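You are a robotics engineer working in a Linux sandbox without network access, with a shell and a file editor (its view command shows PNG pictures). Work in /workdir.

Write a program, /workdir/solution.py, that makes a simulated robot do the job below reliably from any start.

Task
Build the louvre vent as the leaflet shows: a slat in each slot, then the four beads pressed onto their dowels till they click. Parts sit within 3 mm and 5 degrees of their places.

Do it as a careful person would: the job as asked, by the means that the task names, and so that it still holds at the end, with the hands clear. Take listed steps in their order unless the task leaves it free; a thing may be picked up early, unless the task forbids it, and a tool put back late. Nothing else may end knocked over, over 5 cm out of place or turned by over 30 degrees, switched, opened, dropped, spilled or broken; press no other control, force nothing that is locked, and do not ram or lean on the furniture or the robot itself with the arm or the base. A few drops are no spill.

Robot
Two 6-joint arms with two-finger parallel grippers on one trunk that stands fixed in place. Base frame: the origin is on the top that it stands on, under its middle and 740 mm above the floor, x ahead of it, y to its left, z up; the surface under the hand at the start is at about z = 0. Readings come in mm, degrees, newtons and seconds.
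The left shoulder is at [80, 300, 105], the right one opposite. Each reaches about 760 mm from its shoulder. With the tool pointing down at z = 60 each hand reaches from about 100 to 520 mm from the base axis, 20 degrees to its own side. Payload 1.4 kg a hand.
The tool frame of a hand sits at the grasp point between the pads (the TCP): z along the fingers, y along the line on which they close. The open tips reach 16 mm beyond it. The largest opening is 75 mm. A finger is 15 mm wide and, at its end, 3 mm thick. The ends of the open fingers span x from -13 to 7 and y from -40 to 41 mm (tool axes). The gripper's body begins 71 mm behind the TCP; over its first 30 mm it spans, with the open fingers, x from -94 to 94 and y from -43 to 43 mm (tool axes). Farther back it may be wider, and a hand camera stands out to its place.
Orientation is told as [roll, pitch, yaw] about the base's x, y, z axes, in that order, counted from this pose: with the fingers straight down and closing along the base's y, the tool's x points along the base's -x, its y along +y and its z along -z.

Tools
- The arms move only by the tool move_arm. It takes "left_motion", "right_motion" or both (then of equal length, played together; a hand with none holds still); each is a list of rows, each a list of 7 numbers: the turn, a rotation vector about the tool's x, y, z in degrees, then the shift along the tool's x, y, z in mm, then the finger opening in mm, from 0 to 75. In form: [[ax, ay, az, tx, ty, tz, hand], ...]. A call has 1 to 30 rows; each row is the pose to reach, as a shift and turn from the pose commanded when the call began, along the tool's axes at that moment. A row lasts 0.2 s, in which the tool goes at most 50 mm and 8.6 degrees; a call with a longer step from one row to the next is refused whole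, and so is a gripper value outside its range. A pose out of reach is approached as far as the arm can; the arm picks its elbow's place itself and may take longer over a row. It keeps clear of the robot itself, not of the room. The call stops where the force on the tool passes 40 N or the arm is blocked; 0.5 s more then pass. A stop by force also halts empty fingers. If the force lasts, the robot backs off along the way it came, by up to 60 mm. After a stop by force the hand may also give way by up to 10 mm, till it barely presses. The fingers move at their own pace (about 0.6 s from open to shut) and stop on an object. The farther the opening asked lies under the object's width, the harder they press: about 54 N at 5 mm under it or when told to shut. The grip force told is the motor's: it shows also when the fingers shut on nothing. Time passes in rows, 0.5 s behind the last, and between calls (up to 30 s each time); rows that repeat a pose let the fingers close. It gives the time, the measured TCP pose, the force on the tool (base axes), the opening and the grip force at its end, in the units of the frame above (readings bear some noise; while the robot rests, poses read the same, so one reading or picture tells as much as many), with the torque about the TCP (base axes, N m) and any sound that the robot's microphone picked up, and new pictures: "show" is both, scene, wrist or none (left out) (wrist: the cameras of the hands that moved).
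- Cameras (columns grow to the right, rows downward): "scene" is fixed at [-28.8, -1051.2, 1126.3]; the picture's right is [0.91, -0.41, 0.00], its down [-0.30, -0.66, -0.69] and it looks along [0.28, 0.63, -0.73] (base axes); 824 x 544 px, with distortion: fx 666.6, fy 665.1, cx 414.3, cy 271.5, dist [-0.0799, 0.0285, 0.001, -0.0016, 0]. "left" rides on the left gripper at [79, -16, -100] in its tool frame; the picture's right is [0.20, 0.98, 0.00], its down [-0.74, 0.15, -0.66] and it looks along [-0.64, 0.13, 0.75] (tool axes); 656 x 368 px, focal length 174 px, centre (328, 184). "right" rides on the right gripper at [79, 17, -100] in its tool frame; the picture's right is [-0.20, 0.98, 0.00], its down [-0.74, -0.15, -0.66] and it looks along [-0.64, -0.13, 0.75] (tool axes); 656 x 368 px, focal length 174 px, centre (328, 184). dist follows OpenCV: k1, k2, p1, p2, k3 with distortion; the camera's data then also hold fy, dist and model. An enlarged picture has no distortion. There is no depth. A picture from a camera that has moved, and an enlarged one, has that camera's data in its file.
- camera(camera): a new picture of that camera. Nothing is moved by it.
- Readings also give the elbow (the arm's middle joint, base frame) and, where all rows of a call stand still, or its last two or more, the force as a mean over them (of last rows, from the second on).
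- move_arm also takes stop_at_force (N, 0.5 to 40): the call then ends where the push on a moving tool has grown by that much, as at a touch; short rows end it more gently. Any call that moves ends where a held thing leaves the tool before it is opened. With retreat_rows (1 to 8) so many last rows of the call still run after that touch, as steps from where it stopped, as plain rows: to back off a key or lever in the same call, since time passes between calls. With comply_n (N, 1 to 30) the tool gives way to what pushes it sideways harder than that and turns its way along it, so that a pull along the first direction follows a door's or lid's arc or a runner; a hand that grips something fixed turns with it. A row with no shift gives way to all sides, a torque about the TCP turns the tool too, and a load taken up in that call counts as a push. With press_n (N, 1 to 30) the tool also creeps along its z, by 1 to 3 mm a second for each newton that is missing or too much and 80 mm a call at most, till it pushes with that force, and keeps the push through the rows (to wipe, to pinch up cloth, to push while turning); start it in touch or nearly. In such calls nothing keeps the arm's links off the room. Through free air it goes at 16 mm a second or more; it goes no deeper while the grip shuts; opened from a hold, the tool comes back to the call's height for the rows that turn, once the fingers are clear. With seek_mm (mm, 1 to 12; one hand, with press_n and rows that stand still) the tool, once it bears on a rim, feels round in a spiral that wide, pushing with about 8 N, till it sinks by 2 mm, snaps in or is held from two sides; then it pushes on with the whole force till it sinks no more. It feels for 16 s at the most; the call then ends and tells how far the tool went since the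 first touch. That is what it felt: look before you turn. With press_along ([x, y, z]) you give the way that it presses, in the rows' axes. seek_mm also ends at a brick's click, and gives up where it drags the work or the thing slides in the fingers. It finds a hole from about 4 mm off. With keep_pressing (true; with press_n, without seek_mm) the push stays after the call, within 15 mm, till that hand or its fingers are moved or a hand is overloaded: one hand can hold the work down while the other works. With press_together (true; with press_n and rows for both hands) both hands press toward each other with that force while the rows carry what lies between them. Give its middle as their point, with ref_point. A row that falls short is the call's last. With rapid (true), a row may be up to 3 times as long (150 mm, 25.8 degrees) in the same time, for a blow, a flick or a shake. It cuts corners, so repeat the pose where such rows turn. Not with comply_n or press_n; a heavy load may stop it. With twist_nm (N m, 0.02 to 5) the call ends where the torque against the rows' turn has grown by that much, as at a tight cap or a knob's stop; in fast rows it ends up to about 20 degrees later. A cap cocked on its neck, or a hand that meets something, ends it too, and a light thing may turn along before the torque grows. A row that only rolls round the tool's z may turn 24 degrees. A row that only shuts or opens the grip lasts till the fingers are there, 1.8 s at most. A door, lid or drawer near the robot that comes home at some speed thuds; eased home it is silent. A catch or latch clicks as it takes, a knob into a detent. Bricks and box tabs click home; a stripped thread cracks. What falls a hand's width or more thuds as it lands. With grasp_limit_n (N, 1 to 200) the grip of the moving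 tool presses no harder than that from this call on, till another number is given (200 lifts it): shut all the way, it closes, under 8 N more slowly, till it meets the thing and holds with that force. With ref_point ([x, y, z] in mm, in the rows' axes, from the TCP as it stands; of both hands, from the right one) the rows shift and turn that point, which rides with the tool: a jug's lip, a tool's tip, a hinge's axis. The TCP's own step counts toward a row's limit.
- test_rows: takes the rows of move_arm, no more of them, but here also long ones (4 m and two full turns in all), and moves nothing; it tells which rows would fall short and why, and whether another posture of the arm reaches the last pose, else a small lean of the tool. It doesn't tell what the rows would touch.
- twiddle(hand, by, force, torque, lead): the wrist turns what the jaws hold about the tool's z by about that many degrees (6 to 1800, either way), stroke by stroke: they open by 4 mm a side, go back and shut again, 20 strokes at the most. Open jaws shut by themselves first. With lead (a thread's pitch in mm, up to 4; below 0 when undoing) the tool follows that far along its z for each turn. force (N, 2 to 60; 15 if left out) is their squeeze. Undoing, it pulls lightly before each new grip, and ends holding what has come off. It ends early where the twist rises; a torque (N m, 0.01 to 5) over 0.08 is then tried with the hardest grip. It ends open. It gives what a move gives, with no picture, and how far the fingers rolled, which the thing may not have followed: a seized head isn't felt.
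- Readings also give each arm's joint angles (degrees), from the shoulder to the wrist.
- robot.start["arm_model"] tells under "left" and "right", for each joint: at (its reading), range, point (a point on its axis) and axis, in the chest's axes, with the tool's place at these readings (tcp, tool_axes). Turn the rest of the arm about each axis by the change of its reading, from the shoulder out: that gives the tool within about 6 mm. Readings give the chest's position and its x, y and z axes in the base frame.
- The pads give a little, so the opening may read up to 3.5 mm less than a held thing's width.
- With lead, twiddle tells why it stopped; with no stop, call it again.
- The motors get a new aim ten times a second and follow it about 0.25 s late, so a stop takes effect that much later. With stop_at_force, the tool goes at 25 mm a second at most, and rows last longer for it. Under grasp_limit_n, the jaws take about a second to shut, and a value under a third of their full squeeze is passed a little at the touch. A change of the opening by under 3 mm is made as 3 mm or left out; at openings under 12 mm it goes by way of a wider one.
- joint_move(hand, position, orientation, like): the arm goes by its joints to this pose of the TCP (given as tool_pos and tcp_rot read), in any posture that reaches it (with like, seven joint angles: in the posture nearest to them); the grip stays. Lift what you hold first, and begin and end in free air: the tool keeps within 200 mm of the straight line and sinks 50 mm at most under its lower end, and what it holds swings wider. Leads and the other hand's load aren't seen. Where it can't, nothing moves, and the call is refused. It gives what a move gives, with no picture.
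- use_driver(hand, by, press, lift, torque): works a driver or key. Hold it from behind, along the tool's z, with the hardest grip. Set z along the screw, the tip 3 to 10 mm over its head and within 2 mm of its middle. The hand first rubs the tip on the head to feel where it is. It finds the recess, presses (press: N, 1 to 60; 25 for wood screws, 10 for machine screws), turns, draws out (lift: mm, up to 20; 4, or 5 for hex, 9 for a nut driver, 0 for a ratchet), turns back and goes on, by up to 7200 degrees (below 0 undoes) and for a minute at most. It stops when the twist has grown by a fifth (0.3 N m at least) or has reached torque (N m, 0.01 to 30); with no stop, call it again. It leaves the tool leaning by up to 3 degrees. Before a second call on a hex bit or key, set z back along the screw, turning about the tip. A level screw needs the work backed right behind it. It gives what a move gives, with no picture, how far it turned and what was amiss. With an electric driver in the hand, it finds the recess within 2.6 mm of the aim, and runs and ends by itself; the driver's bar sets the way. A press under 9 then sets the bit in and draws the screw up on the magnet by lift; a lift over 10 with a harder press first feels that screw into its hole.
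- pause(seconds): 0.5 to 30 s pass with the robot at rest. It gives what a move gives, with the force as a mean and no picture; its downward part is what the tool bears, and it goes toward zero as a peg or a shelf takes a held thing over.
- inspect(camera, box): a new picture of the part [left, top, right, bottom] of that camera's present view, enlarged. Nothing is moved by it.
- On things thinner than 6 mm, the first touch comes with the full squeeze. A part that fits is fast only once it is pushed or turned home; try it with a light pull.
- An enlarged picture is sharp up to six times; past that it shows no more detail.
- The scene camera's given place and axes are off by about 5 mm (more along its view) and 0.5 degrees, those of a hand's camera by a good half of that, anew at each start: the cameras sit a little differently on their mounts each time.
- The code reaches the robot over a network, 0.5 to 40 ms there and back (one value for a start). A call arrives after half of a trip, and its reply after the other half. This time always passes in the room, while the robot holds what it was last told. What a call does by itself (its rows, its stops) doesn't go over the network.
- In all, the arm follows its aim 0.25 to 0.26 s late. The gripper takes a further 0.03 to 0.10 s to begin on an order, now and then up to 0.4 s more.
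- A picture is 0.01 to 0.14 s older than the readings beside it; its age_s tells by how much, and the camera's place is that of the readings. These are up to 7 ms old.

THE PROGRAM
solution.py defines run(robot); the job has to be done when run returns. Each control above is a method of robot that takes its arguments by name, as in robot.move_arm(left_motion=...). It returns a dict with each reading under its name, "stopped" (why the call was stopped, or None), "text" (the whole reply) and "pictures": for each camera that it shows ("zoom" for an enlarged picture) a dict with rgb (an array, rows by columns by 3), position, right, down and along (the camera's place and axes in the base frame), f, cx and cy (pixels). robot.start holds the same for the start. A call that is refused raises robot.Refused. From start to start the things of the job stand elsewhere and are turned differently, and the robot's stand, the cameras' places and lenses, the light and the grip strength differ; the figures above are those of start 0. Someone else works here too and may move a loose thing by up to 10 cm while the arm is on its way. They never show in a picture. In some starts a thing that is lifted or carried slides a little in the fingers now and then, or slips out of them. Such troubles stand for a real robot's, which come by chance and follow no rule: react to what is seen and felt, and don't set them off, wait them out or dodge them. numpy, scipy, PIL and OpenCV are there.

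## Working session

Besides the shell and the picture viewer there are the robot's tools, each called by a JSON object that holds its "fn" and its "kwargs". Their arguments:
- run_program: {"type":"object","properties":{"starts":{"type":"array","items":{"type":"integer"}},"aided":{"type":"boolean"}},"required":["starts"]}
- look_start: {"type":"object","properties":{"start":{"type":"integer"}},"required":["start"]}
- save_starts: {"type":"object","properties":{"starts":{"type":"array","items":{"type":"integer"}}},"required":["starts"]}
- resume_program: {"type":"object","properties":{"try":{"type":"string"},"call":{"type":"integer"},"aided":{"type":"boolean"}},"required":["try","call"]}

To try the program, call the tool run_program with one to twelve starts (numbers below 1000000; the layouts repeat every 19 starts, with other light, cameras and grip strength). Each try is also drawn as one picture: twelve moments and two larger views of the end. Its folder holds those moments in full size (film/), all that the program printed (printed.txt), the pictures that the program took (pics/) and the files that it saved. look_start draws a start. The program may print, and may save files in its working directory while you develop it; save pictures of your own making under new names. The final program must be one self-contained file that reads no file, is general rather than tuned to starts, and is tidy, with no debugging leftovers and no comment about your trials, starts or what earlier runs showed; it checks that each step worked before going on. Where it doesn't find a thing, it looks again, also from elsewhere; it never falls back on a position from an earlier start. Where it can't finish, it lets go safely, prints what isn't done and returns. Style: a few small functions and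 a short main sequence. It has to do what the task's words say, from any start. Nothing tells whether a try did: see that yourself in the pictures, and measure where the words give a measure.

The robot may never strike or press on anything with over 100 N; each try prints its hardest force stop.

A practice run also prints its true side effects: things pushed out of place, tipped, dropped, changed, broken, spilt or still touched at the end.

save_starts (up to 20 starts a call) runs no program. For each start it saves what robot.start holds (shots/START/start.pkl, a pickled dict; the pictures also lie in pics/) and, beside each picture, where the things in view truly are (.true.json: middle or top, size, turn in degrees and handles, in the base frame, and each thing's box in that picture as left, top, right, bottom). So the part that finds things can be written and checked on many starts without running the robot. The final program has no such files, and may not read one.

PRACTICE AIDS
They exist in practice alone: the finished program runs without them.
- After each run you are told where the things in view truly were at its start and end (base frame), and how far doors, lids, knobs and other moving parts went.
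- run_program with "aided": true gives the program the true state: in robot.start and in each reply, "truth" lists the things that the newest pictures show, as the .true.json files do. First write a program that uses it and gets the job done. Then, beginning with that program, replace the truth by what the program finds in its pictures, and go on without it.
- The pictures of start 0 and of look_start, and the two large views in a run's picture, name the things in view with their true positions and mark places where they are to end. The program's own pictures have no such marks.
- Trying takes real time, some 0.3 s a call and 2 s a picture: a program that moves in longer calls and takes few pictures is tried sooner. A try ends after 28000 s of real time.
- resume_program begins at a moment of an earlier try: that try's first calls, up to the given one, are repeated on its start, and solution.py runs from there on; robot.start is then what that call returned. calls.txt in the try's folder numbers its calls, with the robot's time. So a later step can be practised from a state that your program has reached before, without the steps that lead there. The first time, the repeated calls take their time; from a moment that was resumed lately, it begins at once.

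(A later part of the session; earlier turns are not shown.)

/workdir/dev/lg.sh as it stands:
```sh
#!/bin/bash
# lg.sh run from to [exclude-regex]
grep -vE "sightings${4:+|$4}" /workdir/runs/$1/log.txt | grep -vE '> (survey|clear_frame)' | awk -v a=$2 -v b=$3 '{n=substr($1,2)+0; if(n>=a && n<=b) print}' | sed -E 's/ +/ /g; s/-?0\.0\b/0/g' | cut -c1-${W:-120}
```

{"fn": "run_program", "kwargs": {"starts": [57,59,63,56,62,70,58,60,64,65,66,67]}}

```text
start 57: the program ran to its end; ended at 1397 s after 739 calls; force stops 0; side effects: none; picture: runs/026_start57/film.png
truly, at the start (base frame, mm): louvre slat middle [365.0, 315.0, 28.0], turned -91.0 degrees; louvre slat middle [364.0, 273.0, 28.0], turned -91.0 degrees; louvre slat middle [364.0, 231.0, 28.0], turned -91.0 degrees; louvre slat middle [363.0, 189.0, 28.0], turned -91.0 degrees; louvre slat middle [362.0, 147.0, 28.0], turned -91.0 degrees; louvre slat middle [217.0, -371.0, 28.0], turned -110.0 degrees; louvre slat middle [203.0, -411.0, 28.0], turned -110.0 degrees; louvre slat middle [189.0, -450.0, 28.0], turned -110.0 degrees; louvre slat middle [175.0, -490.0, 28.0], turned -110.0 degrees; long bead middle [481.0, -157.0, 6.0], turned -88.0 degrees; short bead middle [595.0, 226.0, 6.0], turned 28.0 degrees; long bead middle [533.0, -150.0, 6.0], turned -90.0 degrees; short bead middle [507.0, -510.0, 6.0], turned -51.0 degrees; slat holder middle [364.0, 231.0, 11.0], turned -91.0 degrees; slat holder middle [196.0, -430.0, 11.0], turned -110.0 degrees
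truly, at the end (base frame, mm): louvre slat middle [335.0, -12.0, 20.0], turned 90.0 degrees; louvre slat middle [335.0, -46.0, 20.0], turned 90.0 degrees; louvre slat middle [335.0, -80.0, 20.0], turned 90.0 degrees; louvre slat middle [335.0, -114.0, 20.0], turned -90.0 degrees; louvre slat middle [335.0, -148.0, 20.0], turned 90.0 degrees; louvre slat middle [335.0, -250.0, 20.0], turned -90.0 degrees; louvre slat middle [335.0, -216.0, 20.0], turned -90.0 degrees; louvre slat middle [335.0, -284.0, 20.0], turned -90.0 degrees; louvre slat middle [335.0, -182.0, 20.0], turned -90.0 degrees; long bead middle [411.0, -150.0, 46.0], turned -90.0 degrees; short bead middle [335.0, 27.0, 46.0], turned 90.0 degrees; long bead middle [258.0, -150.0, 46.0], turned 90.0 degrees; short bead middle [335.0, -327.0, 46.0], turned -90.0 degrees; slat holder middle [195.0, -433.0, 11.0], turned -110.0 degrees; slat holder middle [364.0, 231.0, 11.0], turned -91.0 degrees
c232 Trying again: the slat didn't go in
c304 Trying again: the slat slipped out of the fingers
739 2702

start 59: the program ran to its end; ended at 1198 s after 648 calls; force stops 0; side effects: none; picture: runs/026_start59/film.png
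truly, at the start (base frame, mm): louvre slat middle [256.0, 434.0, 28.0], turned -101.0 degrees; louvre slat middle [248.0, 393.0, 28.0], turned -101.0 degrees; louvre slat middle [240.0, 351.0, 28.0], turned -101.0 degrees; louvre slat middle [232.0, 310.0, 28.0], turned -101.0 degrees; louvre slat middle [224.0, 269.0, 28.0], turned -101.0 degrees; louvre slat middle [302.0, -302.0, 28.0], turned -126.0 degrees; louvre slat middle [278.0, -335.0, 28.0], turned -126.0 degrees; louvre slat middle [253.0, -369.0, 28.0], turned -126.0 degrees; louvre slat middle [228.0, -403.0, 28.0], turned -126.0 degrees; long bead middle [431.0, -56.0, 6.0], turned -90.0 degrees; short bead middle [389.0, 539.0, 6.0], turned -72.0 degrees; long bead middle [478.0, -14.0, 6.0], turned -88.0 degrees; short bead middle [515.0, -343.0, 6.0], turned 61.0 degrees; slat holder middle [265.0, -352.0, 11.0], turned -126.0 degrees; slat holder middle [240.0, 351.0, 11.0], turned -101.0 degrees; leaflet middle [618.0, -1.0, 133.0], turned -89.0 degrees
truly, at the end (base frame, mm): louvre slat middle [285.0, 70.0, 20.0], turned 90.0 degrees; louvre slat middle [285.0, 36.0, 20.0], turned 90.0 degrees; louvre slat middle [285.0, 2.0, 20.0], turned 90.0 degrees; louvre slat middle [285.0, 138.0, 20.0], turned 90.0 degrees; louvre slat middle [285.0, 104.0, 20.0], turned 90.0 degrees; louvre slat middle [285.0, -134.0, 20.0], turned -90.0 degrees; louvre slat middle [285.0, -100.0, 20.0], turned -90.0 degrees; louvre slat middle [285.0, -66.0, 20.0], turned -90.0 degrees; louvre slat middle [285.0, -32.0, 20.0], turned -90.0 degrees; long bead middle [361.0, 0.0, 46.0], turned -90.0 degrees; short bead middle [285.0, 177.0, 46.0], turned -90.0 degrees; long bead middle [208.0, 0.0, 46.0],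 turned -90.0 degrees; short bead middle [285.0, -177.0, 46.0], turned 90.0 degrees; slat holder middle [240.0, 352.0, 11.0], turned -101.0 degrees; slat holder middle [266.0, -352.0, 11.0], turned -127.0 degrees
648 2378

start 63: the program ran to its end; ended at 1151 s after 607 calls; force stops 0; side effects: none; picture: runs/026_start63/film.png
truly, at the start (base frame, mm): louvre slat middle [245.0, 679.0, 28.0], turned -74.0 degrees; louvre slat middle [257.0, 639.0, 28.0], turned -74.0 degrees; louvre slat middle [269.0, 599.0, 28.0], turned -74.0 degrees; louvre slat middle [280.0, 558.0, 28.0], turned -74.0 degrees; louvre slat middle [292.0, 518.0, 28.0], turned -74.0 degrees; louvre slat middle [188.0, -29.0, 28.0], turned -84.0 degrees; louvre slat middle [193.0, -71.0, 28.0], turned -84.0 degrees; louvre slat middle [197.0, -112.0, 28.0], turned -84.0 degrees; louvre slat middle [202.0, -154.0, 28.0], turned -84.0 degrees; long bead middle [466.0, 192.0, 6.0], turned 93.0 degrees; short bead middle [534.0, 551.0, 6.0], turned -82.0 degrees; long bead middle [533.0, 250.0, 6.0], turned -90.0 degrees; short bead middle [444.0, -90.0, 6.0], turned 149.0 degrees; leaflet middle [666.0, 247.0, 133.0], turned -91.0 degrees; slat holder middle [195.0, -92.0, 11.0], turned -84.0 degrees; slat holder middle [269.0, 599.0, 11.0], turned -74.0 degrees
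truly, at the end (base frame, mm): louvre slat middle [335.0, 388.0, 20.0], turned -90.0 degrees; louvre slat middle [335.0, 354.0, 20.0], turned -90.0 degrees; louvre slat middle [335.0, 320.0, 20.0], turned -90.0 degrees; louvre slat middle [335.0, 286.0, 20.0], turned -90.0 degrees; louvre slat middle [335.0, 252.0, 20.0], turned -90.0 degrees; louvre slat middle [335.0, 116.0, 20.0], turned -90.0 degrees; louvre slat middle [335.0, 150.0, 20.0], turned -90.0 degrees; louvre slat middle [335.0, 184.0, 20.0], turned -90.0 degrees; louvre slat middle [335.0, 218.0, 20.0], turned -90.0 degrees; long bead middle [412.0, 250.0, 46.0], turned 90.0 degrees; short bead middle [335.0, 427.0, 46.0], turned -90.0 degrees; long bead middle [258.0, 250.0, 46.0], turned -90.0 degrees; short bead middle [335.0, 73.0, 46.0], turned 90.0 degrees; slat holder middle [268.0, 600.0, 11.0], turned -74.0 degrees
607 2154

start 56: the program ran to its end; ended at 1523 s after 742 calls; force stops 0; side effects: none; picture: runs/026_start56/film.png
truly, at the start (base frame, mm): louvre slat middle [244.0, 317.0, 28.0], turned -85.0 degrees; louvre slat middle [248.0, 276.0, 28.0], turned -85.0 degrees; louvre slat middle [251.0, 234.0, 28.0], turned -85.0 degrees; louvre slat middle [255.0, 192.0, 28.0], turned -85.0 degrees; louvre slat middle [258.0, 150.0, 28.0], turned -85.0 degrees; louvre slat middle [285.0, -383.0, 28.0], turned -86.0 degrees; louvre slat middle [288.0, -425.0, 28.0], turned -86.0 degrees; louvre slat middle [291.0, -466.0, 28.0], turned -86.0 degrees; louvre slat middle [294.0, -508.0, 28.0], turned -86.0 degrees; long bead middle [433.0, -143.0, 6.0], turned -92.0 degrees; short bead middle [461.0, 172.0, 6.0], turned 121.0 degrees; long bead middle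 [483.0, -100.0, 6.0], turned -90.0 degrees; short bead middle [508.0, -406.0, 6.0], turned -82.0 degrees; slat holder middle [290.0, -445.0, 11.0], turned -86.0 degrees; slat holder middle [251.0, 234.0, 11.0], turned -85.0 degrees
truly, at the end (base frame, mm): louvre slat middle [285.0, 38.0, 20.0], turned 90.0 degrees; louvre slat middle [285.0, 4.0, 20.0], turned 90.0 degrees; louvre slat middle [285.0, -30.0, 20.0], turned 90.0 degrees; louvre slat middle [285.0, -64.0, 20.0], turned 90.0 degrees; louvre slat middle [285.0, -98.0, 20.0], turned 90.0 degrees; louvre slat middle [285.0, -234.0, 20.0], turned -90.0 degrees; louvre slat middle [285.0, -200.0, 20.0], turned -90.0 degrees; louvre slat middle [285.0, -166.0, 20.0], turned -90.0 degrees; louvre slat middle [285.0, -132.0, 20.0], turned -90.0 degrees; long bead middle [208.0, -100.0, 46.0], turned -90.0 degrees; short bead middle [285.0, 77.0, 46.0], turned 90.0 degrees; long bead middle [362.0, -100.0, 46.0], turned -90.0 degrees; short bead middle [285.0, -277.0, 46.0], turned -90.0 degrees; slat holder middle [290.0, -448.0, 11.0], turned -86.0 degrees; slat holder middle [251.0, 233.0, 11.0], turned -85.0 degrees
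c500 Trying again: the long bead is not where it was
c578 Trying again: the long bead can't be gripped where it is
742 2835

start 62: the program ran to its end; ended at 1578 s after 892 calls; force stops 0; side effects: none; picture: runs/026_start62/film.png
truly, at the start (base frame, mm): louvre slat middle [335.0, 222.0, 28.0], turned -106.0 degrees; louvre slat middle [323.0, 182.0, 28.0], turned -106.0 degrees; louvre slat middle [312.0, 141.0, 28.0], turned -106.0 degrees; louvre slat middle [300.0, 101.0, 28.0], turned -106.0 degrees; louvre slat middle [289.0, 61.0, 28.0], turned -106.0 degrees; louvre slat middle [177.0, -521.0, 28.0], turned -63.0 degrees; louvre slat middle [196.0, -558.0, 28.0], turned -63.0 degrees; louvre slat middle [215.0, -595.0, 28.0], turned -63.0 degrees; louvre slat middle [234.0, -633.0, 28.0], turned -63.0 degrees; long bead middle [475.0, -151.0, 6.0], turned -94.0 degrees; short bead middle [550.0, 173.0, 6.0], turned -137.0 degrees; long bead middle [533.0, -250.0, 6.0], turned -90.0 degrees; short bead middle [505.0, -569.0, 6.0], turned 72.0 degrees; slat holder middle [312.0, 141.0, 11.0], turned -106.0 degrees; leaflet middle [665.0, -260.0, 133.0], turned -91.0 degrees; slat holder middle [205.0, -577.0, 11.0], turned -63.0 degrees
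truly, at the end (base frame, mm): louvre slat middle [335.0, -112.0, 20.0], turned 90.0 degrees; louvre slat middle [335.0, -146.0, 20.0], turned 90.0 degrees; louvre slat middle [335.0, -180.0, 20.0], turned 90.0 degrees; louvre slat middle [335.0, -214.0, 20.0], turned -90.0 degrees; louvre slat middle [335.0, -248.0, 20.0], turned -90.0 degrees; louvre slat middle [335.0, -384.0, 20.0], turned -90.0 degrees; louvre slat middle [335.0, -350.0, 20.0], turned -90.0 degrees; louvre slat middle [335.0, -316.0, 20.0], turned -90.0 degrees; louvre slat middle [335.0, -282.0, 20.0], turned -90.0 degrees; long bead middle [411.0, -250.0, 46.0], turned -90.0 degrees; short bead middle [335.0, -73.0, 46.0], turned -90.0 degrees; long bead middle [259.0, -250.0, 46.0], turned -90.0 degrees; short bead middle [335.0, -427.0, 46.0], turned 90.0 degrees; slat holder middle [207.0, -579.0, 11.0], turned -63.0 degrees
c575 Trying again: the long bead didn't go in
c648 Trying again: the long bead didn't go in
c721 Trying again: the long bead didn't go in
c725 Trying again: the long bead slipped out of the fingers
892 2905

start 70: the program ran to its end; ended at 1379 s after 735 calls; force stops 0; side effects: none; picture: runs/026_start70/film.png
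truly, at the start (base frame, mm): louvre slat middle [271.0, 337.0, 28.0], turned -99.0 degrees; louvre slat middle [264.0, 295.0, 28.0], turned -99.0 degrees; louvre slat middle [258.0, 254.0, 28.0], turned -99.0 degrees; louvre slat middle [251.0, 212.0, 28.0], turned -99.0 degrees; louvre slat middle [200.0, -393.0, 28.0], turned -96.0 degrees; louvre slat middle [195.0, -435.0, 28.0], turned -96.0 degrees; louvre slat middle [190.0, -476.0, 28.0], turned -96.0 degrees; louvre slat middle [186.0, -518.0, 28.0], turned -96.0 degrees; long bead middle [428.0, -195.0, 6.0], turned -89.0 degrees; short bead middle [548.0, 197.0, 6.0], turned -49.0 degrees; long bead middle [484.0, -83.0, 6.0], turned -89.0 degrees; short bead middle [405.0, -500.0, 6.0], turned 57.0 degrees; slat holder middle [258.0, 254.0, 11.0], turned -99.0 degrees; leaflet middle [614.0, -126.0, 133.0], turned -88.0 degrees; slat holder middle [193.0, -455.0, 11.0], turned -96.0 degrees
truly, at the end (base frame, mm): louvre slat middle [285.0, 38.0, 20.0], turned 90.0 degrees; louvre slat middle [285.0, 4.0, 20.0], turned 90.0 degrees; louvre slat middle [285.0, -30.0, 20.0], turned 90.0 degrees; louvre slat middle [285.0, -64.0, 20.0], turned 90.0 degrees; louvre slat middle [285.0, -98.0, 20.0], turned 90.0 degrees; louvre slat middle [285.0, -132.0, 20.0], turned -90.0 degrees; louvre slat middle [285.0, -234.0, 20.0], turned -90.0 degrees; louvre slat middle [285.0, -200.0, 20.0], turned -90.0 degrees; louvre slat middle [285.0, -166.0, 20.0], turned -90.0 degrees; long bead middle [361.0, -100.0, 46.0], turned -90.0 degrees; short bead middle [285.0, 77.0, 46.0], turned -90.0 degrees; long bead middle [208.0, -100.0, 46.0], turned -90.0 degrees; short bead middle [285.0, -277.0, 46.0],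 turned 90.0 degrees; slat holder middle [193.0, -458.0, 11.0], turned -97.0 degrees; slat holder middle [258.0, 253.0, 11.0], turned -99.0 degrees
735 2605

start 58: the program ran to its end; ended at 1453 s after 694 calls; force stops 0; side effects: none; picture: runs/026_start58/film.png
truly, at the start (base frame, mm): louvre slat middle [233.0, 278.0, 28.0], turned -96.0 degrees; louvre slat middle [224.0, 194.0, 28.0], turned -96.0 degrees; louvre slat middle [219.0, 152.0, 28.0], turned -96.0 degrees; louvre slat middle [214.0, 111.0, 28.0], turned -96.0 degrees; louvre slat middle [129.0, -451.0, 28.0], turned -79.0 degrees; louvre slat middle [137.0, -492.0, 28.0], turned -79.0 degrees; louvre slat middle [144.0, -533.0, 28.0], turned -79.0 degrees; louvre slat middle [152.0, -575.0, 28.0], turned -79.0 degrees; long bead middle [351.0, -5.0, 6.0], turned -89.0 degrees; short bead middle [437.0, 268.0, 6.0], turned 0.0 degrees; long bead middle [418.0, -200.0, 6.0], turned -94.0 degrees; short bead middle [321.0, -597.0, 6.0], turned 7.0 degrees; leaflet middle [567.0, -248.0, 133.0], turned -92.0 degrees; slat holder middle [224.0, 194.0, 11.0], turned -96.0 degrees; slat holder middle [140.0, -513.0, 11.0], turned -79.0 degrees
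truly, at the end (base frame, mm): louvre slat middle [235.0, -12.0, 20.0], turned 90.0 degrees; louvre slat middle [235.0, -46.0, 20.0], turned 90.0 degrees; louvre slat middle [235.0, -80.0, 20.0], turned 90.0 degrees; louvre slat middle [235.0, -114.0, 20.0], turned 90.0 degrees; louvre slat middle [235.0, -148.0, 20.0], turned 90.0 degrees; louvre slat middle [235.0, -284.0, 20.0], turned -90.0 degrees; louvre slat middle [235.0, -250.0, 20.0], turned -90.0 degrees; louvre slat middle [235.0, -216.0, 20.0], turned -90.0 degrees; louvre slat middle [235.0, -182.0, 20.0], turned 90.0 degrees; long bead middle [159.0, -150.0, 46.0], turned -90.0 degrees; short bead middle [235.0, 27.0, 46.0], turned 90.0 degrees; long bead middle [311.0, -150.0, 46.0], turned -90.0 degrees; short bead middle [235.0, -327.0, 46.0], turned 90.0 degrees; slat holder middle [141.0, -515.0, 11.0], turned -80.0 degrees; slat holder middle [224.0, 194.0, 11.0], turned -97.0 degrees
694 2747

start 60: the program ran to its end; ended at 1084 s after 616 calls; force stops 0; side effects: none; picture: runs/026_start60/film.png
truly, at the start (base frame, mm): louvre slat middle [241.0, 549.0, 28.0], turned -119.0 degrees; louvre slat middle [220.0, 512.0, 28.0], turned -119.0 degrees; louvre slat middle [199.0, 475.0, 28.0], turned -119.0 degrees; louvre slat middle [179.0, 439.0, 28.0], turned -119.0 degrees; louvre slat middle [158.0, 402.0, 28.0], turned -119.0 degrees; louvre slat middle [247.0, -153.0, 28.0], turned -87.0 degrees; louvre slat middle [249.0, -195.0, 28.0], turned -87.0 degrees; louvre slat middle [252.0, -237.0, 28.0], turned -87.0 degrees; louvre slat middle [254.0, -279.0, 28.0], turned -87.0 degrees; long bead middle [516.0, -38.0, 6.0], turned 93.0 degrees; short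 bead middle [467.0, 445.0, 6.0], turned 170.0 degrees; long bead middle [328.0, 153.0, 6.0], turned -74.0 degrees; short bead middle [442.0, -140.0, 6.0], turned -14.0 degrees; slat holder middle [250.0, -216.0, 11.0], turned -87.0 degrees; slat holder middle [199.0, 475.0, 11.0], turned -119.0 degrees; leaflet middle [662.0, 152.0, 133.0], turned -93.0 degrees
truly, at the end (base frame, mm): louvre slat middle [335.0, 288.0, 20.0], turned -90.0 degrees; louvre slat middle [335.0, 220.0, 20.0], turned -90.0 degrees; louvre slat middle [335.0, 152.0, 20.0], turned -90.0 degrees; louvre slat middle [335.0, 186.0, 20.0], turned -90.0 degrees; louvre slat middle [334.0, 254.0, 20.0], turned -90.0 degrees; louvre slat middle [336.0, 16.0, 20.0], turned -90.0 degrees; louvre slat middle [335.0, 50.0, 20.0], turned -90.0 degrees; louvre slat middle [335.0, 84.0, 20.0], turned -90.0 degrees; louvre slat middle [335.0, 118.0, 20.0], turned -90.0 degrees; long bead middle [258.0, 150.0, 46.0], turned 90.0 degrees; short bead middle [335.0, 327.0, 46.0], turned 90.0 degrees; long bead middle [412.0, 150.0, 46.0], turned -90.0 degrees; short bead middle [335.0, -27.0, 46.0], turned -90.0 degrees; slat holder middle [200.0, 477.0, 11.0], turned -119.0 degrees; slat holder middle [250.0, -216.0, 11.0], turned -87.0 degrees
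616 2092

start 64: the program ran to its end; ended at 1305 s after 678 calls; force stops 0; side effects: none; picture: runs/026_start64/film.png
truly, at the start (base frame, mm): louvre slat middle [306.0, 394.0, 28.0], turned -100.0 degrees; louvre slat middle [299.0, 352.0, 28.0], turned -100.0 degrees; louvre slat middle [292.0, 311.0, 28.0], turned -100.0 degrees; louvre slat middle [285.0, 269.0, 28.0], turned -100.0 degrees; louvre slat middle [277.0, 228.0, 28.0], turned -100.0 degrees; louvre slat middle [265.0, -310.0, 28.0], turned -115.0 degrees; louvre slat middle [247.0, -348.0, 28.0], turned -115.0 degrees; louvre slat middle [229.0, -386.0, 28.0], turned -115.0 degrees; louvre slat middle [211.0, -424.0, 28.0], turned -115.0 degrees; long bead middle [484.0, -53.0, 6.0], turned -93.0 degrees; short bead middle [466.0, 206.0, 6.0], turned -85.0 degrees; long bead middle [535.0, -51.0, 6.0], turned -90.0 degrees; short bead middle [438.0, -382.0, 6.0], turned -105.0 degrees; slat holder middle [292.0, 311.0, 11.0], turned -100.0 degrees; slat holder middle [238.0, -367.0, 11.0], turned -115.0 degrees; leaflet middle [665.0, -48.0, 133.0], turned -90.0 degrees
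truly, at the end (base frame, mm): louvre slat middle [335.0, 88.0, 20.0], turned 90.0 degrees; louvre slat middle [335.0, 54.0, 20.0], turned 90.0 degrees; louvre slat middle [335.0, 20.0, 20.0], turned 90.0 degrees; louvre slat middle [335.0, -14.0, 20.0], turned 90.0 degrees; louvre slat middle [335.0, -48.0, 20.0], turned 90.0 degrees; louvre slat middle [335.0, -184.0, 20.0], turned -90.0 degrees; louvre slat middle [335.0, -150.0, 20.0], turned -90.0 degrees; louvre slat middle [335.0, -116.0, 20.0], turned -90.0 degrees; louvre slat middle [335.0, -82.0, 20.0], turned -90.0 degrees; long bead middle [412.0, -50.0, 46.0], turned -90.0 degrees; short bead middle [335.0, 127.0, 46.0], turned -90.0 degrees; long bead middle [258.0, -50.0, 46.0], turned -90.0 degrees; short bead middle [335.0, -227.0, 46.0], turned -90.0 degrees; slat holder middle [238.0, -367.0, 11.0], turned -115.0 degrees; slat holder middle [292.0, 311.0, 11.0], turned -100.0 degrees
678 2498

start 65: the program ran to its end; ended at 1391 s after 715 calls; force stops 0; side effects: none; picture: runs/026_start65/film.png
truly, at the start (base frame, mm): louvre slat middle [275.0, 374.0, 28.0], turned -104.0 degrees; louvre slat middle [265.0, 333.0, 28.0], turned -104.0 degrees; louvre slat middle [254.0, 293.0, 28.0], turned -104.0 degrees; louvre slat middle [244.0, 252.0, 28.0], turned -104.0 degrees; louvre slat middle [234.0, 211.0, 28.0], turned -104.0 degrees; louvre slat middle [307.0, -344.0, 28.0], turned -101.0 degrees; louvre slat middle [298.0, -386.0, 28.0], turned -101.0 degrees; louvre slat middle [290.0, -427.0, 28.0], turned -101.0 degrees; louvre slat middle [282.0, -468.0, 28.0], turned -101.0 degrees; long bead middle [484.0, 44.0, 6.0], turned -95.0 degrees;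 short bead middle [531.0, 334.0, 6.0], turned 123.0 degrees; long bead middle [348.0, -50.0, 6.0], turned 92.0 degrees; short bead middle [556.0, -287.0, 6.0], turned 80.0 degrees; slat holder middle [254.0, 293.0, 11.0], turned -104.0 degrees; slat holder middle [294.0, -406.0, 11.0], turned -101.0 degrees; leaflet middle [640.0, 30.0, 133.0], turned -94.0 degrees
truly, at the end (base frame, mm): louvre slat middle [335.0, 88.0, 20.0], turned 90.0 degrees; louvre slat middle [335.0, 54.0, 20.0], turned 90.0 degrees; louvre slat middle [335.0, 20.0, 20.0], turned 90.0 degrees; louvre slat middle [335.0, -14.0, 20.0], turned 90.0 degrees; louvre slat middle [335.0, -48.0, 20.0], turned 90.0 degrees; louvre slat middle [335.0, -184.0, 20.0], turned -90.0 degrees; louvre slat middle [335.0, -150.0, 20.0], turned -90.0 degrees; louvre slat middle [335.0, -116.0, 20.0], turned -90.0 degrees; louvre slat middle [335.0, -82.0, 20.0], turned -90.0 degrees; long bead middle [258.0, -50.0, 46.0], turned -90.0 degrees; short bead middle [335.0, 127.0, 46.0], turned 90.0 degrees; long bead middle [411.0, -50.0, 46.0], turned 90.0 degrees; short bead middle [335.0, -227.0, 46.0], turned 90.0 degrees; slat holder middle [294.0, -407.0, 11.0], turned -102.0 degrees; slat holder middle [255.0, 296.0, 11.0], turned -104.0 degrees
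715 2522

start 66: the program ran to its end; ended at 1510 s after 781 calls; force stops 0; side effects: none; picture: runs/026_start66/film.png
truly, at the start (base frame, mm): louvre slat middle [299.0, 420.0, 28.0], turned -101.0 degrees; louvre slat middle [292.0, 379.0, 28.0], turned -101.0 degrees; louvre slat middle [284.0, 337.0, 28.0], turned -101.0 degrees; louvre slat middle [276.0, 296.0, 28.0], turned -101.0 degrees; louvre slat middle [268.0, 255.0, 28.0], turned -101.0 degrees; louvre slat middle [245.0, -345.0, 28.0], turned -99.0 degrees; louvre slat middle [238.0, -386.0, 28.0], turned -99.0 degrees; louvre slat middle [231.0, -428.0, 28.0], turned -99.0 degrees; louvre slat middle [224.0, -469.0, 28.0], turned -99.0 degrees; long bead middle [481.0, -30.0, 6.0], turned -91.0 degrees; short bead middle [462.0, 295.0, 6.0], turned -60.0 degrees; long bead middle [532.0, -111.0, 6.0], turned -91.0 degrees; short bead middle [503.0, -354.0, 6.0], turned 119.0 degrees; slat holder middle [284.0, 337.0, 11.0], turned -101.0 degrees; slat holder middle [234.0, -407.0, 11.0], turned -99.0 degrees; leaflet middle [666.0, -51.0, 133.0], turned -89.0 degrees
truly, at the end (base frame, mm): louvre slat middle [335.0, 88.0, 20.0], turned -90.0 degrees; louvre slat middle [335.0, 54.0, 20.0], turned 90.0 degrees; louvre slat middle [335.0, 20.0, 20.0], turned 90.0 degrees; louvre slat middle [335.0, -14.0, 20.0], turned 90.0 degrees; louvre slat middle [335.0, -48.0, 20.0], turned -90.0 degrees; louvre slat middle [335.0, -184.0, 20.0], turned -90.0 degrees; louvre slat middle [335.0, -150.0, 20.0], turned -90.0 degrees; louvre slat middle [335.0, -116.0, 20.0], turned -90.0 degrees; louvre slat middle [335.0, -82.0, 20.0], turned -90.0 degrees; long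 bead middle [411.0, -50.0, 46.0], turned -90.0 degrees; short bead middle [335.0, 127.0, 46.0], turned -90.0 degrees; long bead middle [258.0, -50.0, 46.0], turned -90.0 degrees; short bead middle [335.0, -227.0, 46.0], turned 90.0 degrees; slat holder middle [234.0, -408.0, 11.0], turned -99.0 degrees; slat holder middle [284.0, 338.0, 11.0], turned -101.0 degrees
c438 Trying again: the slat didn't go in
c618 Trying again: the long bead slipped out of the fingers
781 2874

start 67: the program ran to its end; ended at 1173 s after 648 calls; force stops 0; side effects: none; picture: runs/026_start67/film.png
truly, at the start (base frame, mm): louvre slat middle [246.0, 388.0, 28.0], turned -65.0 degrees; louvre slat middle [263.0, 349.0, 28.0], turned -65.0 degrees; louvre slat middle [281.0, 311.0, 28.0], turned -65.0 degrees; louvre slat middle [299.0, 273.0, 28.0], turned -65.0 degrees; louvre slat middle [317.0, 235.0, 28.0], turned -65.0 degrees; louvre slat middle [259.0, -343.0, 28.0], turned -104.0 degrees; louvre slat middle [248.0, -383.0, 28.0], turned -104.0 degrees; louvre slat middle [238.0, -424.0, 28.0], turned -104.0 degrees; louvre slat middle [228.0, -465.0, 28.0], turned -104.0 degrees; long bead middle [475.0, -71.0, 6.0], turned -96.0 degrees; short bead middle [469.0, 304.0, 6.0], turned 30.0 degrees; long bead middle [533.0, -50.0, 6.0], turned -90.0 degrees; short bead middle [576.0, -342.0, 6.0], turned -103.0 degrees; slat holder middle [243.0, -404.0, 11.0], turned -104.0 degrees; slat holder middle [281.0, 311.0, 11.0], turned -65.0 degrees; leaflet middle [663.0, -54.0, 133.0], turned -89.0 degrees
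truly, at the end (base frame, mm): louvre slat middle [335.0, 88.0, 20.0], turned 90.0 degrees; louvre slat middle [335.0, 54.0, 20.0], turned 90.0 degrees; louvre slat middle [335.0, 20.0, 20.0], turned 90.0 degrees; louvre slat middle [335.0, -14.0, 20.0], turned 90.0 degrees; louvre slat middle [335.0, -48.0, 20.0], turned 90.0 degrees; louvre slat middle [335.0, -184.0, 20.0], turned -90.0 degrees; louvre slat middle [335.0, -150.0, 20.0], turned -90.0 degrees; louvre slat middle [335.0, -116.0, 20.0], turned -90.0 degrees; louvre slat middle [335.0, -82.0, 20.0], turned -90.0 degrees; long bead middle [411.0, -50.0, 46.0], turned -90.0 degrees; short bead middle [335.0, 127.0, 46.0], turned 90.0 degrees; long bead middle [258.0, -50.0, 46.0], turned -90.0 degrees; short bead middle [335.0, -227.0, 46.0], turned -90.0 degrees; slat holder middle [243.0, -405.0, 11.0], turned -105.0 degrees; slat holder middle [282.0, 310.0, 11.0], turned -66.0 degrees
648 2341
```

```bash
cd /workdir/dev; W=130 ./lg.sh 026_start62 495 790 "locate_in_all" | awk '/see_load/{printf "%s ", $7; next} /see frame/{printf "F%s ", $6; next} {print}' | cut -c1-170 | head -120
```

```text
F0.86 c495 L437 p126 see long bead 0.85 0 -0.2 -0.5 0.1 -0.1 0
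c495 = misfit [[0,0],[-0.2,-0.1],[1.2,1.7]]
c495 > press [416, -250, 53, 0, 0, 90] 1 25 t1790
F0.84 c500 STOP stopped in row 14 (right hand): the force on the tool changed by as much as was asked; the commanded pose now 
c500 TXT heard: snap
F0.86 c503 L440 p128 see long bead 0.76 0 1.4 -2.1 -0.5 -0.1 0
c503 = misfit [[0,0],[1.2,1.2],[-0.3,0.1]]
c503 > fill seat long bead@[263, -251, 46] t1808
c503 > take seat long bead@[263, -251, 46] t1808
c503 = plan_pick right long bead@[537, -250, 6] long bead@[537, -250, 6] [-60, 0, -8, 0, 160, 0]
c505 L441 p129 see long bead 0.72 0.5 -12.5 -0.6 -0.1 0 0.1
c505 = plan_pick right long bead@[525, -250, 6] long bead@[525, -250, 6] [-60, 0, -8, 0, 160, 0]
c508 L442 p130 see long bead 0.80 -0.3 -0.7 1.2 0.1 0.1 0
0.75 0.75 c515 > offer right seat long bead@[263, -251, 46] t1839
0.69 0.71 0.70 F0.82 c517 = misfit [[-2.0,-2.0],[0.9,0.2],[0,-1.7]]
c517 > peg_on right seat long bead@[263, -251, 46] t1852
0.74 0.74 0.74 F0.82 c520 = misfit [[-1.6,-1.6],[0.6,-0.4],[0.9,-1.5]]
0.74 0.74 0.71 F0.82 c523 = misfit [[0.3,0.3],[0.5,1.1],[0,-0.4]]
0.72 0.73 0.70 F0.80 c526 = misfit [[-0.9,-0.9],[0.8,0.4],[-0.3,-1.4]]
0.72 0.70 0.70 F0.81 c529 = misfit [[-1.0,-1.0],[-0.2,-0.5],[0.5,-0.6]]
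0.67 0.69 0.70 F0.81 c532 = misfit [[0.6,0.6],[0.1,0.1],[-0.4,-0.1]]
0.73 0.73 0.73 F0.82 c543 = misfit [[2.4,2.4],[0.7,0.8],[-0.6,4.8]]
0.75 0.74 0.74 F0.81 c546 = misfit [[-0.6,-0.6],[0.5,-0.1],[-0.6,-1.2]]
0.75 0.75 0.74 F0.80 c557 = misfit [[2.4,2.4],[0.2,0.8],[0.8,5.3]]
0.75 0.75 F0.81 c560 = misfit [[0.1,0.1],[2.0,1.9],[-1.2,-1.3]]
0.72 0.71 0.72 F0.82 c563 = misfit [[-0.7,-0.7],[-0.2,-0.4],[0.2,-0.5]]
c573 F right [ -2.6 -10.4 16. ]
0.76 0.76 F0.80 c574 = misfit [[0.7,0.7],[0.3,0.4],[1.8,5.7]]
c575 !! TROUBLE offer the long bead didn't go in
c575 PRINT Trying again: the long bead didn't go in
0.76 0.76 c577 > offer right seat long bead@[263, -251, 46] t2025
0.71 0.71 0.72 F0.82 c579 = misfit [[-0.9,-0.9],[0.1,0.1],[-1.0,-2.2]]
c579 > peg_on right seat long bead@[263, -251, 46] t2031
0.75 0.74 F0.82 c582 = misfit [[0.9,0.9],[0.1,0.8],[-0.1,0.6]]
0.74 0.73 0.74 F0.81 c585 = misfit [[0,0],[0.9,0.2],[-0.5,-0.3]]
0.71 0.71 0.71 F0.81 c588 = misfit [[-0.2,-0.2],[-0.2,-0.6],[-0.1,0.1]]
0.76 0.76 F0.81 c599 = misfit [[1.5,1.5],[0,-0.4],[1.1,5.6]]
0.76 0.76 F0.83 c602 = misfit [[0.1,0.1],[1.6,1.6],[-1.1,-2.1]]
0.71 0.71 0.71 F0.81 c605 = misfit [[0.6,0.6],[-0.1,0],[-0.3,0.3]]
c615 F right [-1.4 -8.8 17.6]
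0.76 0.76 F0.81 c616 = misfit [[0.7,0.7],[-0.7,-1.6],[1.5,5.6]]
0.76 0.76 F0.82 c619 = misfit [[-0.6,-0.6],[1.1,1.4],[-0.4,-1.7]]
0.71 0.71 0.72 F0.81 c622 = misfit [[0.2,0.2],[0.1,0.3],[-0.8,-0.7]]
c632 F right [ -2.6 -10.2 17.4]
0.76 0.76 F0.83 c633 = misfit [[0,0],[0.6,0],[1.8,5.7]]
0.75 0.74 0.74 F0.82 c636 = misfit [[-0.5,-0.5],[0.7,1.4],[-0.8,-2.1]]
0.76 0.76 F0.81 c647 = misfit [[1.1,1.0],[-0.8,-0.3],[1.4,5.4]]
c648 !! TROUBLE offer the long bead didn't go in
c648 PRINT Trying again: the long bead didn't go in
0.75 0.76 0.76 c650 > offer right seat long bead@[263, -251, 46] t2221
0.70 0.70 0.70 F0.82 c652 = misfit [[-0.1,-0.1],[0.1,0.6],[-0.4,-0.9]]
c652 > peg_on right seat long bead@[263, -251, 46] t2226
0.76 0.76 F0.82 c655 = misfit [[-0.2,-0.2],[0.3,-0.7],[0.2,-0.3]]
0.76 0.73 F0.81 c658 = misfit [[-0.5,-0.5],[0.8,0.4],[0.2,-0.6]]
0.68 0.69 0.71 F0.80 c661 = misfit [[-0.1,-0.1],[0.1,0.3],[0.4,0.3]]
0.76 0.76 F0.80 c672 = misfit [[1.4,1.3],[1.6,0],[1.2,5.3]]
0.68 0.68 0.68 F0.82 c675 = misfit [[0.2,0.2],[-0.1,0.1],[-1.1,-0.9]]
c685 F right [-0.2 -7.3 17.5]
0.76 0.76 F0.82 c686 = misfit [[1.1,1.1],[-0.6,-0.9],[1.4,5.6]]
0.76 0.76 F0.80 c689 = misfit [[0.6,0.6],[1.6,2.5],[-1.6,-1.4]]
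0.75 0.75 0.75 F0.82 c692 = misfit [[-0.4,-0.4],[-0.3,-0.6],[0,0.1]]
0.76 0.76 F0.81 c703 = misfit [[0.1,0.1],[-0.3,-1.6],[1.6,5.5]]
0.75 0.75 F0.82 c706 = misfit [[1.4,1.4],[0.5,1.7],[-0.9,-0.5]]
0.72 0.72 0.71 F0.82 c709 = misfit [[-0.7,-0.7],[-0.3,-0.3],[-0.1,-0.3]]
0.75 0.75 F0.82 c720 = misfit [[0.3,0.3],[-0.3,-0.5],[2.2,5.5]]
c721 !! TROUBLE offer the long bead didn't go in
c721 PRINT Trying again: the long bead didn't go in
0.75 0.75 c723 > offer right seat long bead@[263, -251, 46] t2388
c725 STOP stopped in row 1 (right hand): the held thing left the tool; the commanded pose is now the measured one
c725 !! TROUBLE offer the long bead slipped out of the fingers
c725 PRINT Trying again: the long bead slipped out of the fingers
c725 > hunt long bead@[289, -236, 156] [289, -236, 156, -1, -29, 44] [263, -251, 46, 0, 0, 90] t2401
F0.75 F0.74 F0.79 c732 > take seat long bead@[263, -251, 46] t2446
c732 = plan_pick right long bead@[266, -200, 48] long bead@[266, -200, 48] [-43, 0, 29, 0, 20, 0]
c734 L662 p176 see long bead 0.89 0.1 0.3 -0.2 0.1 0.3 0.2
c734 = plan_pick right long bead@[266, -200, 48] long bead@[266, -200, 48] [-45, 0, 21, 0, 10, 0]
c737 L663 p177 see long bead 0.88 0 0.5 0 0.2 -0.1 -0.1
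0.77 0.76 c743 > hand_over right seat long bead@[263, -251, 46] t2485
c743 = plan_meeting [360, 0, 210, 0, 127, 127] [-57, 0, 48, -174, 0, 47]
0.81 c749 L667 p180 see long bead 0.74 -1.1 2.2 -1.4 0.2 0.4 -0.7
c751 L668 p181 see long bead 0.80 -0.4 0.6 -0.4 0 0 -0.1
0.63 0.63 0.62 c761 > offer left seat long bead@[263, -251, 46] t2552
0.56 0.57 0.56 F0.69 c764 = misfit [[0.2,0.2],[-0.4,-0.7],[1.1,0.3]]
c764 > peg_on left seat long bead@[263, -251, 46] t2570
0.83 F0.74 c769 = misfit [[0.3,0.3],[1.3,0.3],[-1.4,-1.2]]
0.80 F0.73 c772 = misfit [[-0.2,-0.2],[-0.3,-0.5],[-0.5,-0.3]]
0.84 F0.73 c783 = misfit [[-0.1,-0.1],[-0.1,0],[-1.4,-2.1]]
c785 > drive_home long bead@[263, -251, 48] seat long bead@[263, -251, 46] 1 t2619
F0.79 c788 L683 p187 see long bead 0.51 0.1 -0.5 -0.9 0 0 0.1
c788 = misfit [[0.1,0.1],[-0.7,-0.2],[1.2,1.1]]
c788 > press [263, -251, 53, 0, 0, 90] 1 25 t2630
```

```bash
cd /workdir/dev; W=130 ./lg.sh 026_start62 503 545 | grep -E "L[0-9]+ " | head -30; K=2 C="(130,0,530,230)" python3 show.py 026_start62 441 442 462+463 465+466
```

```text
c503 L439 p128 see frame 0.86 1.6 -0.4 -0.2 -0.1 -0.2 0
c503 L440 p128 see long bead 0.76 0 1.4 -2.1 -0.5 -0.1 0
c505 L441 p129 see long bead 0.72 0.5 -12.5 -0.6 -0.1 0 0.1
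c508 L442 p130 see long bead 0.80 -0.3 -0.7 1.2 0.1 0.1 0
c515 L443 p131 see_load long bead 0.75 -0.7 0.2 0.2 0 0.2 0.1
c515 L444 p131 see_load long bead 0.75 -0.3 0.1 -0.6 0 0.7 0.1
c517 L445 p132 see_load long bead 0.69 -0.8 0 -0.2 0 0.2 0
c517 L446 p132 see_load long bead 0.71 -0.4 -0.1 0.7 0.1 0.8 0.1
c517 L447 p132 see_load long bead 0.70 0 0 -0.2 0 0.4 0
c517 L448 p132 see frame 0.82 0.8 1.6 0.8 0.2 -0.2 0.2
c520 L449 p133 see_load long bead 0.74 0.1 0.1 0.1 0 0.1 0
c520 L450 p133 see_load long bead 0.74 0.3 0.1 0.6 0 0.4 0
c520 L451 p133 see_load long bead 0.74 -0.2 0 2.0 0 0.9 0
c520 L452 p133 see frame 0.82 -0.1 0.8 0.1 0.1 0 0.1
c523 L453 p134 see_load long bead 0.74 0.4 0.1 0.2 0 0 0
c523 L454 p134 see_load long bead 0.74 0.3 0.1 -0.1 0 -0.2 0
c523 L455 p134 see_load long bead 0.71 0 0 2.2 0 0.7 0
c523 L456 p134 see frame 0.82 0.3 -0.6 0 0 0 -0.2
c526 L457 p135 see_load long bead 0.72 -0.1 0 0 0 0.1 0
c526 L458 p135 see_load long bead 0.73 0.1 0 0.4 0 0.4 0
c526 L459 p135 see_load long bead 0.70 0 0 1.3 0 0.6 0
c526 L460 p135 see frame 0.80 0.3 0.4 0.4 0 -0.1 0.1
c529 L461 p136 see_load long bead 0.72 0 -0.1 0 0 0 0
c529 L462 p136 see_load long bead 0.70 0.1 0 0 0 0 0
c529 L463 p136 see_load long bead 0.70 -0.4 0 0.5 0 0.2 0
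c529 L464 p136 see frame 0.81 -0.4 0.5 -0.4 0 0.1 0.1
c532 L465 p137 see_load long bead 0.67 -0.2 0.1 0 0 0.1 0
c532 L466 p137 see_load long bead 0.69 0 0 0.4 0 0.4 0
c532 L467 p137 see_load long bead 0.70 0 0 0.8 0 0.5 0
c532 L468 p137 see frame 0.81 0.2 -1.0 0.1 -0.1 0 -0.1
```

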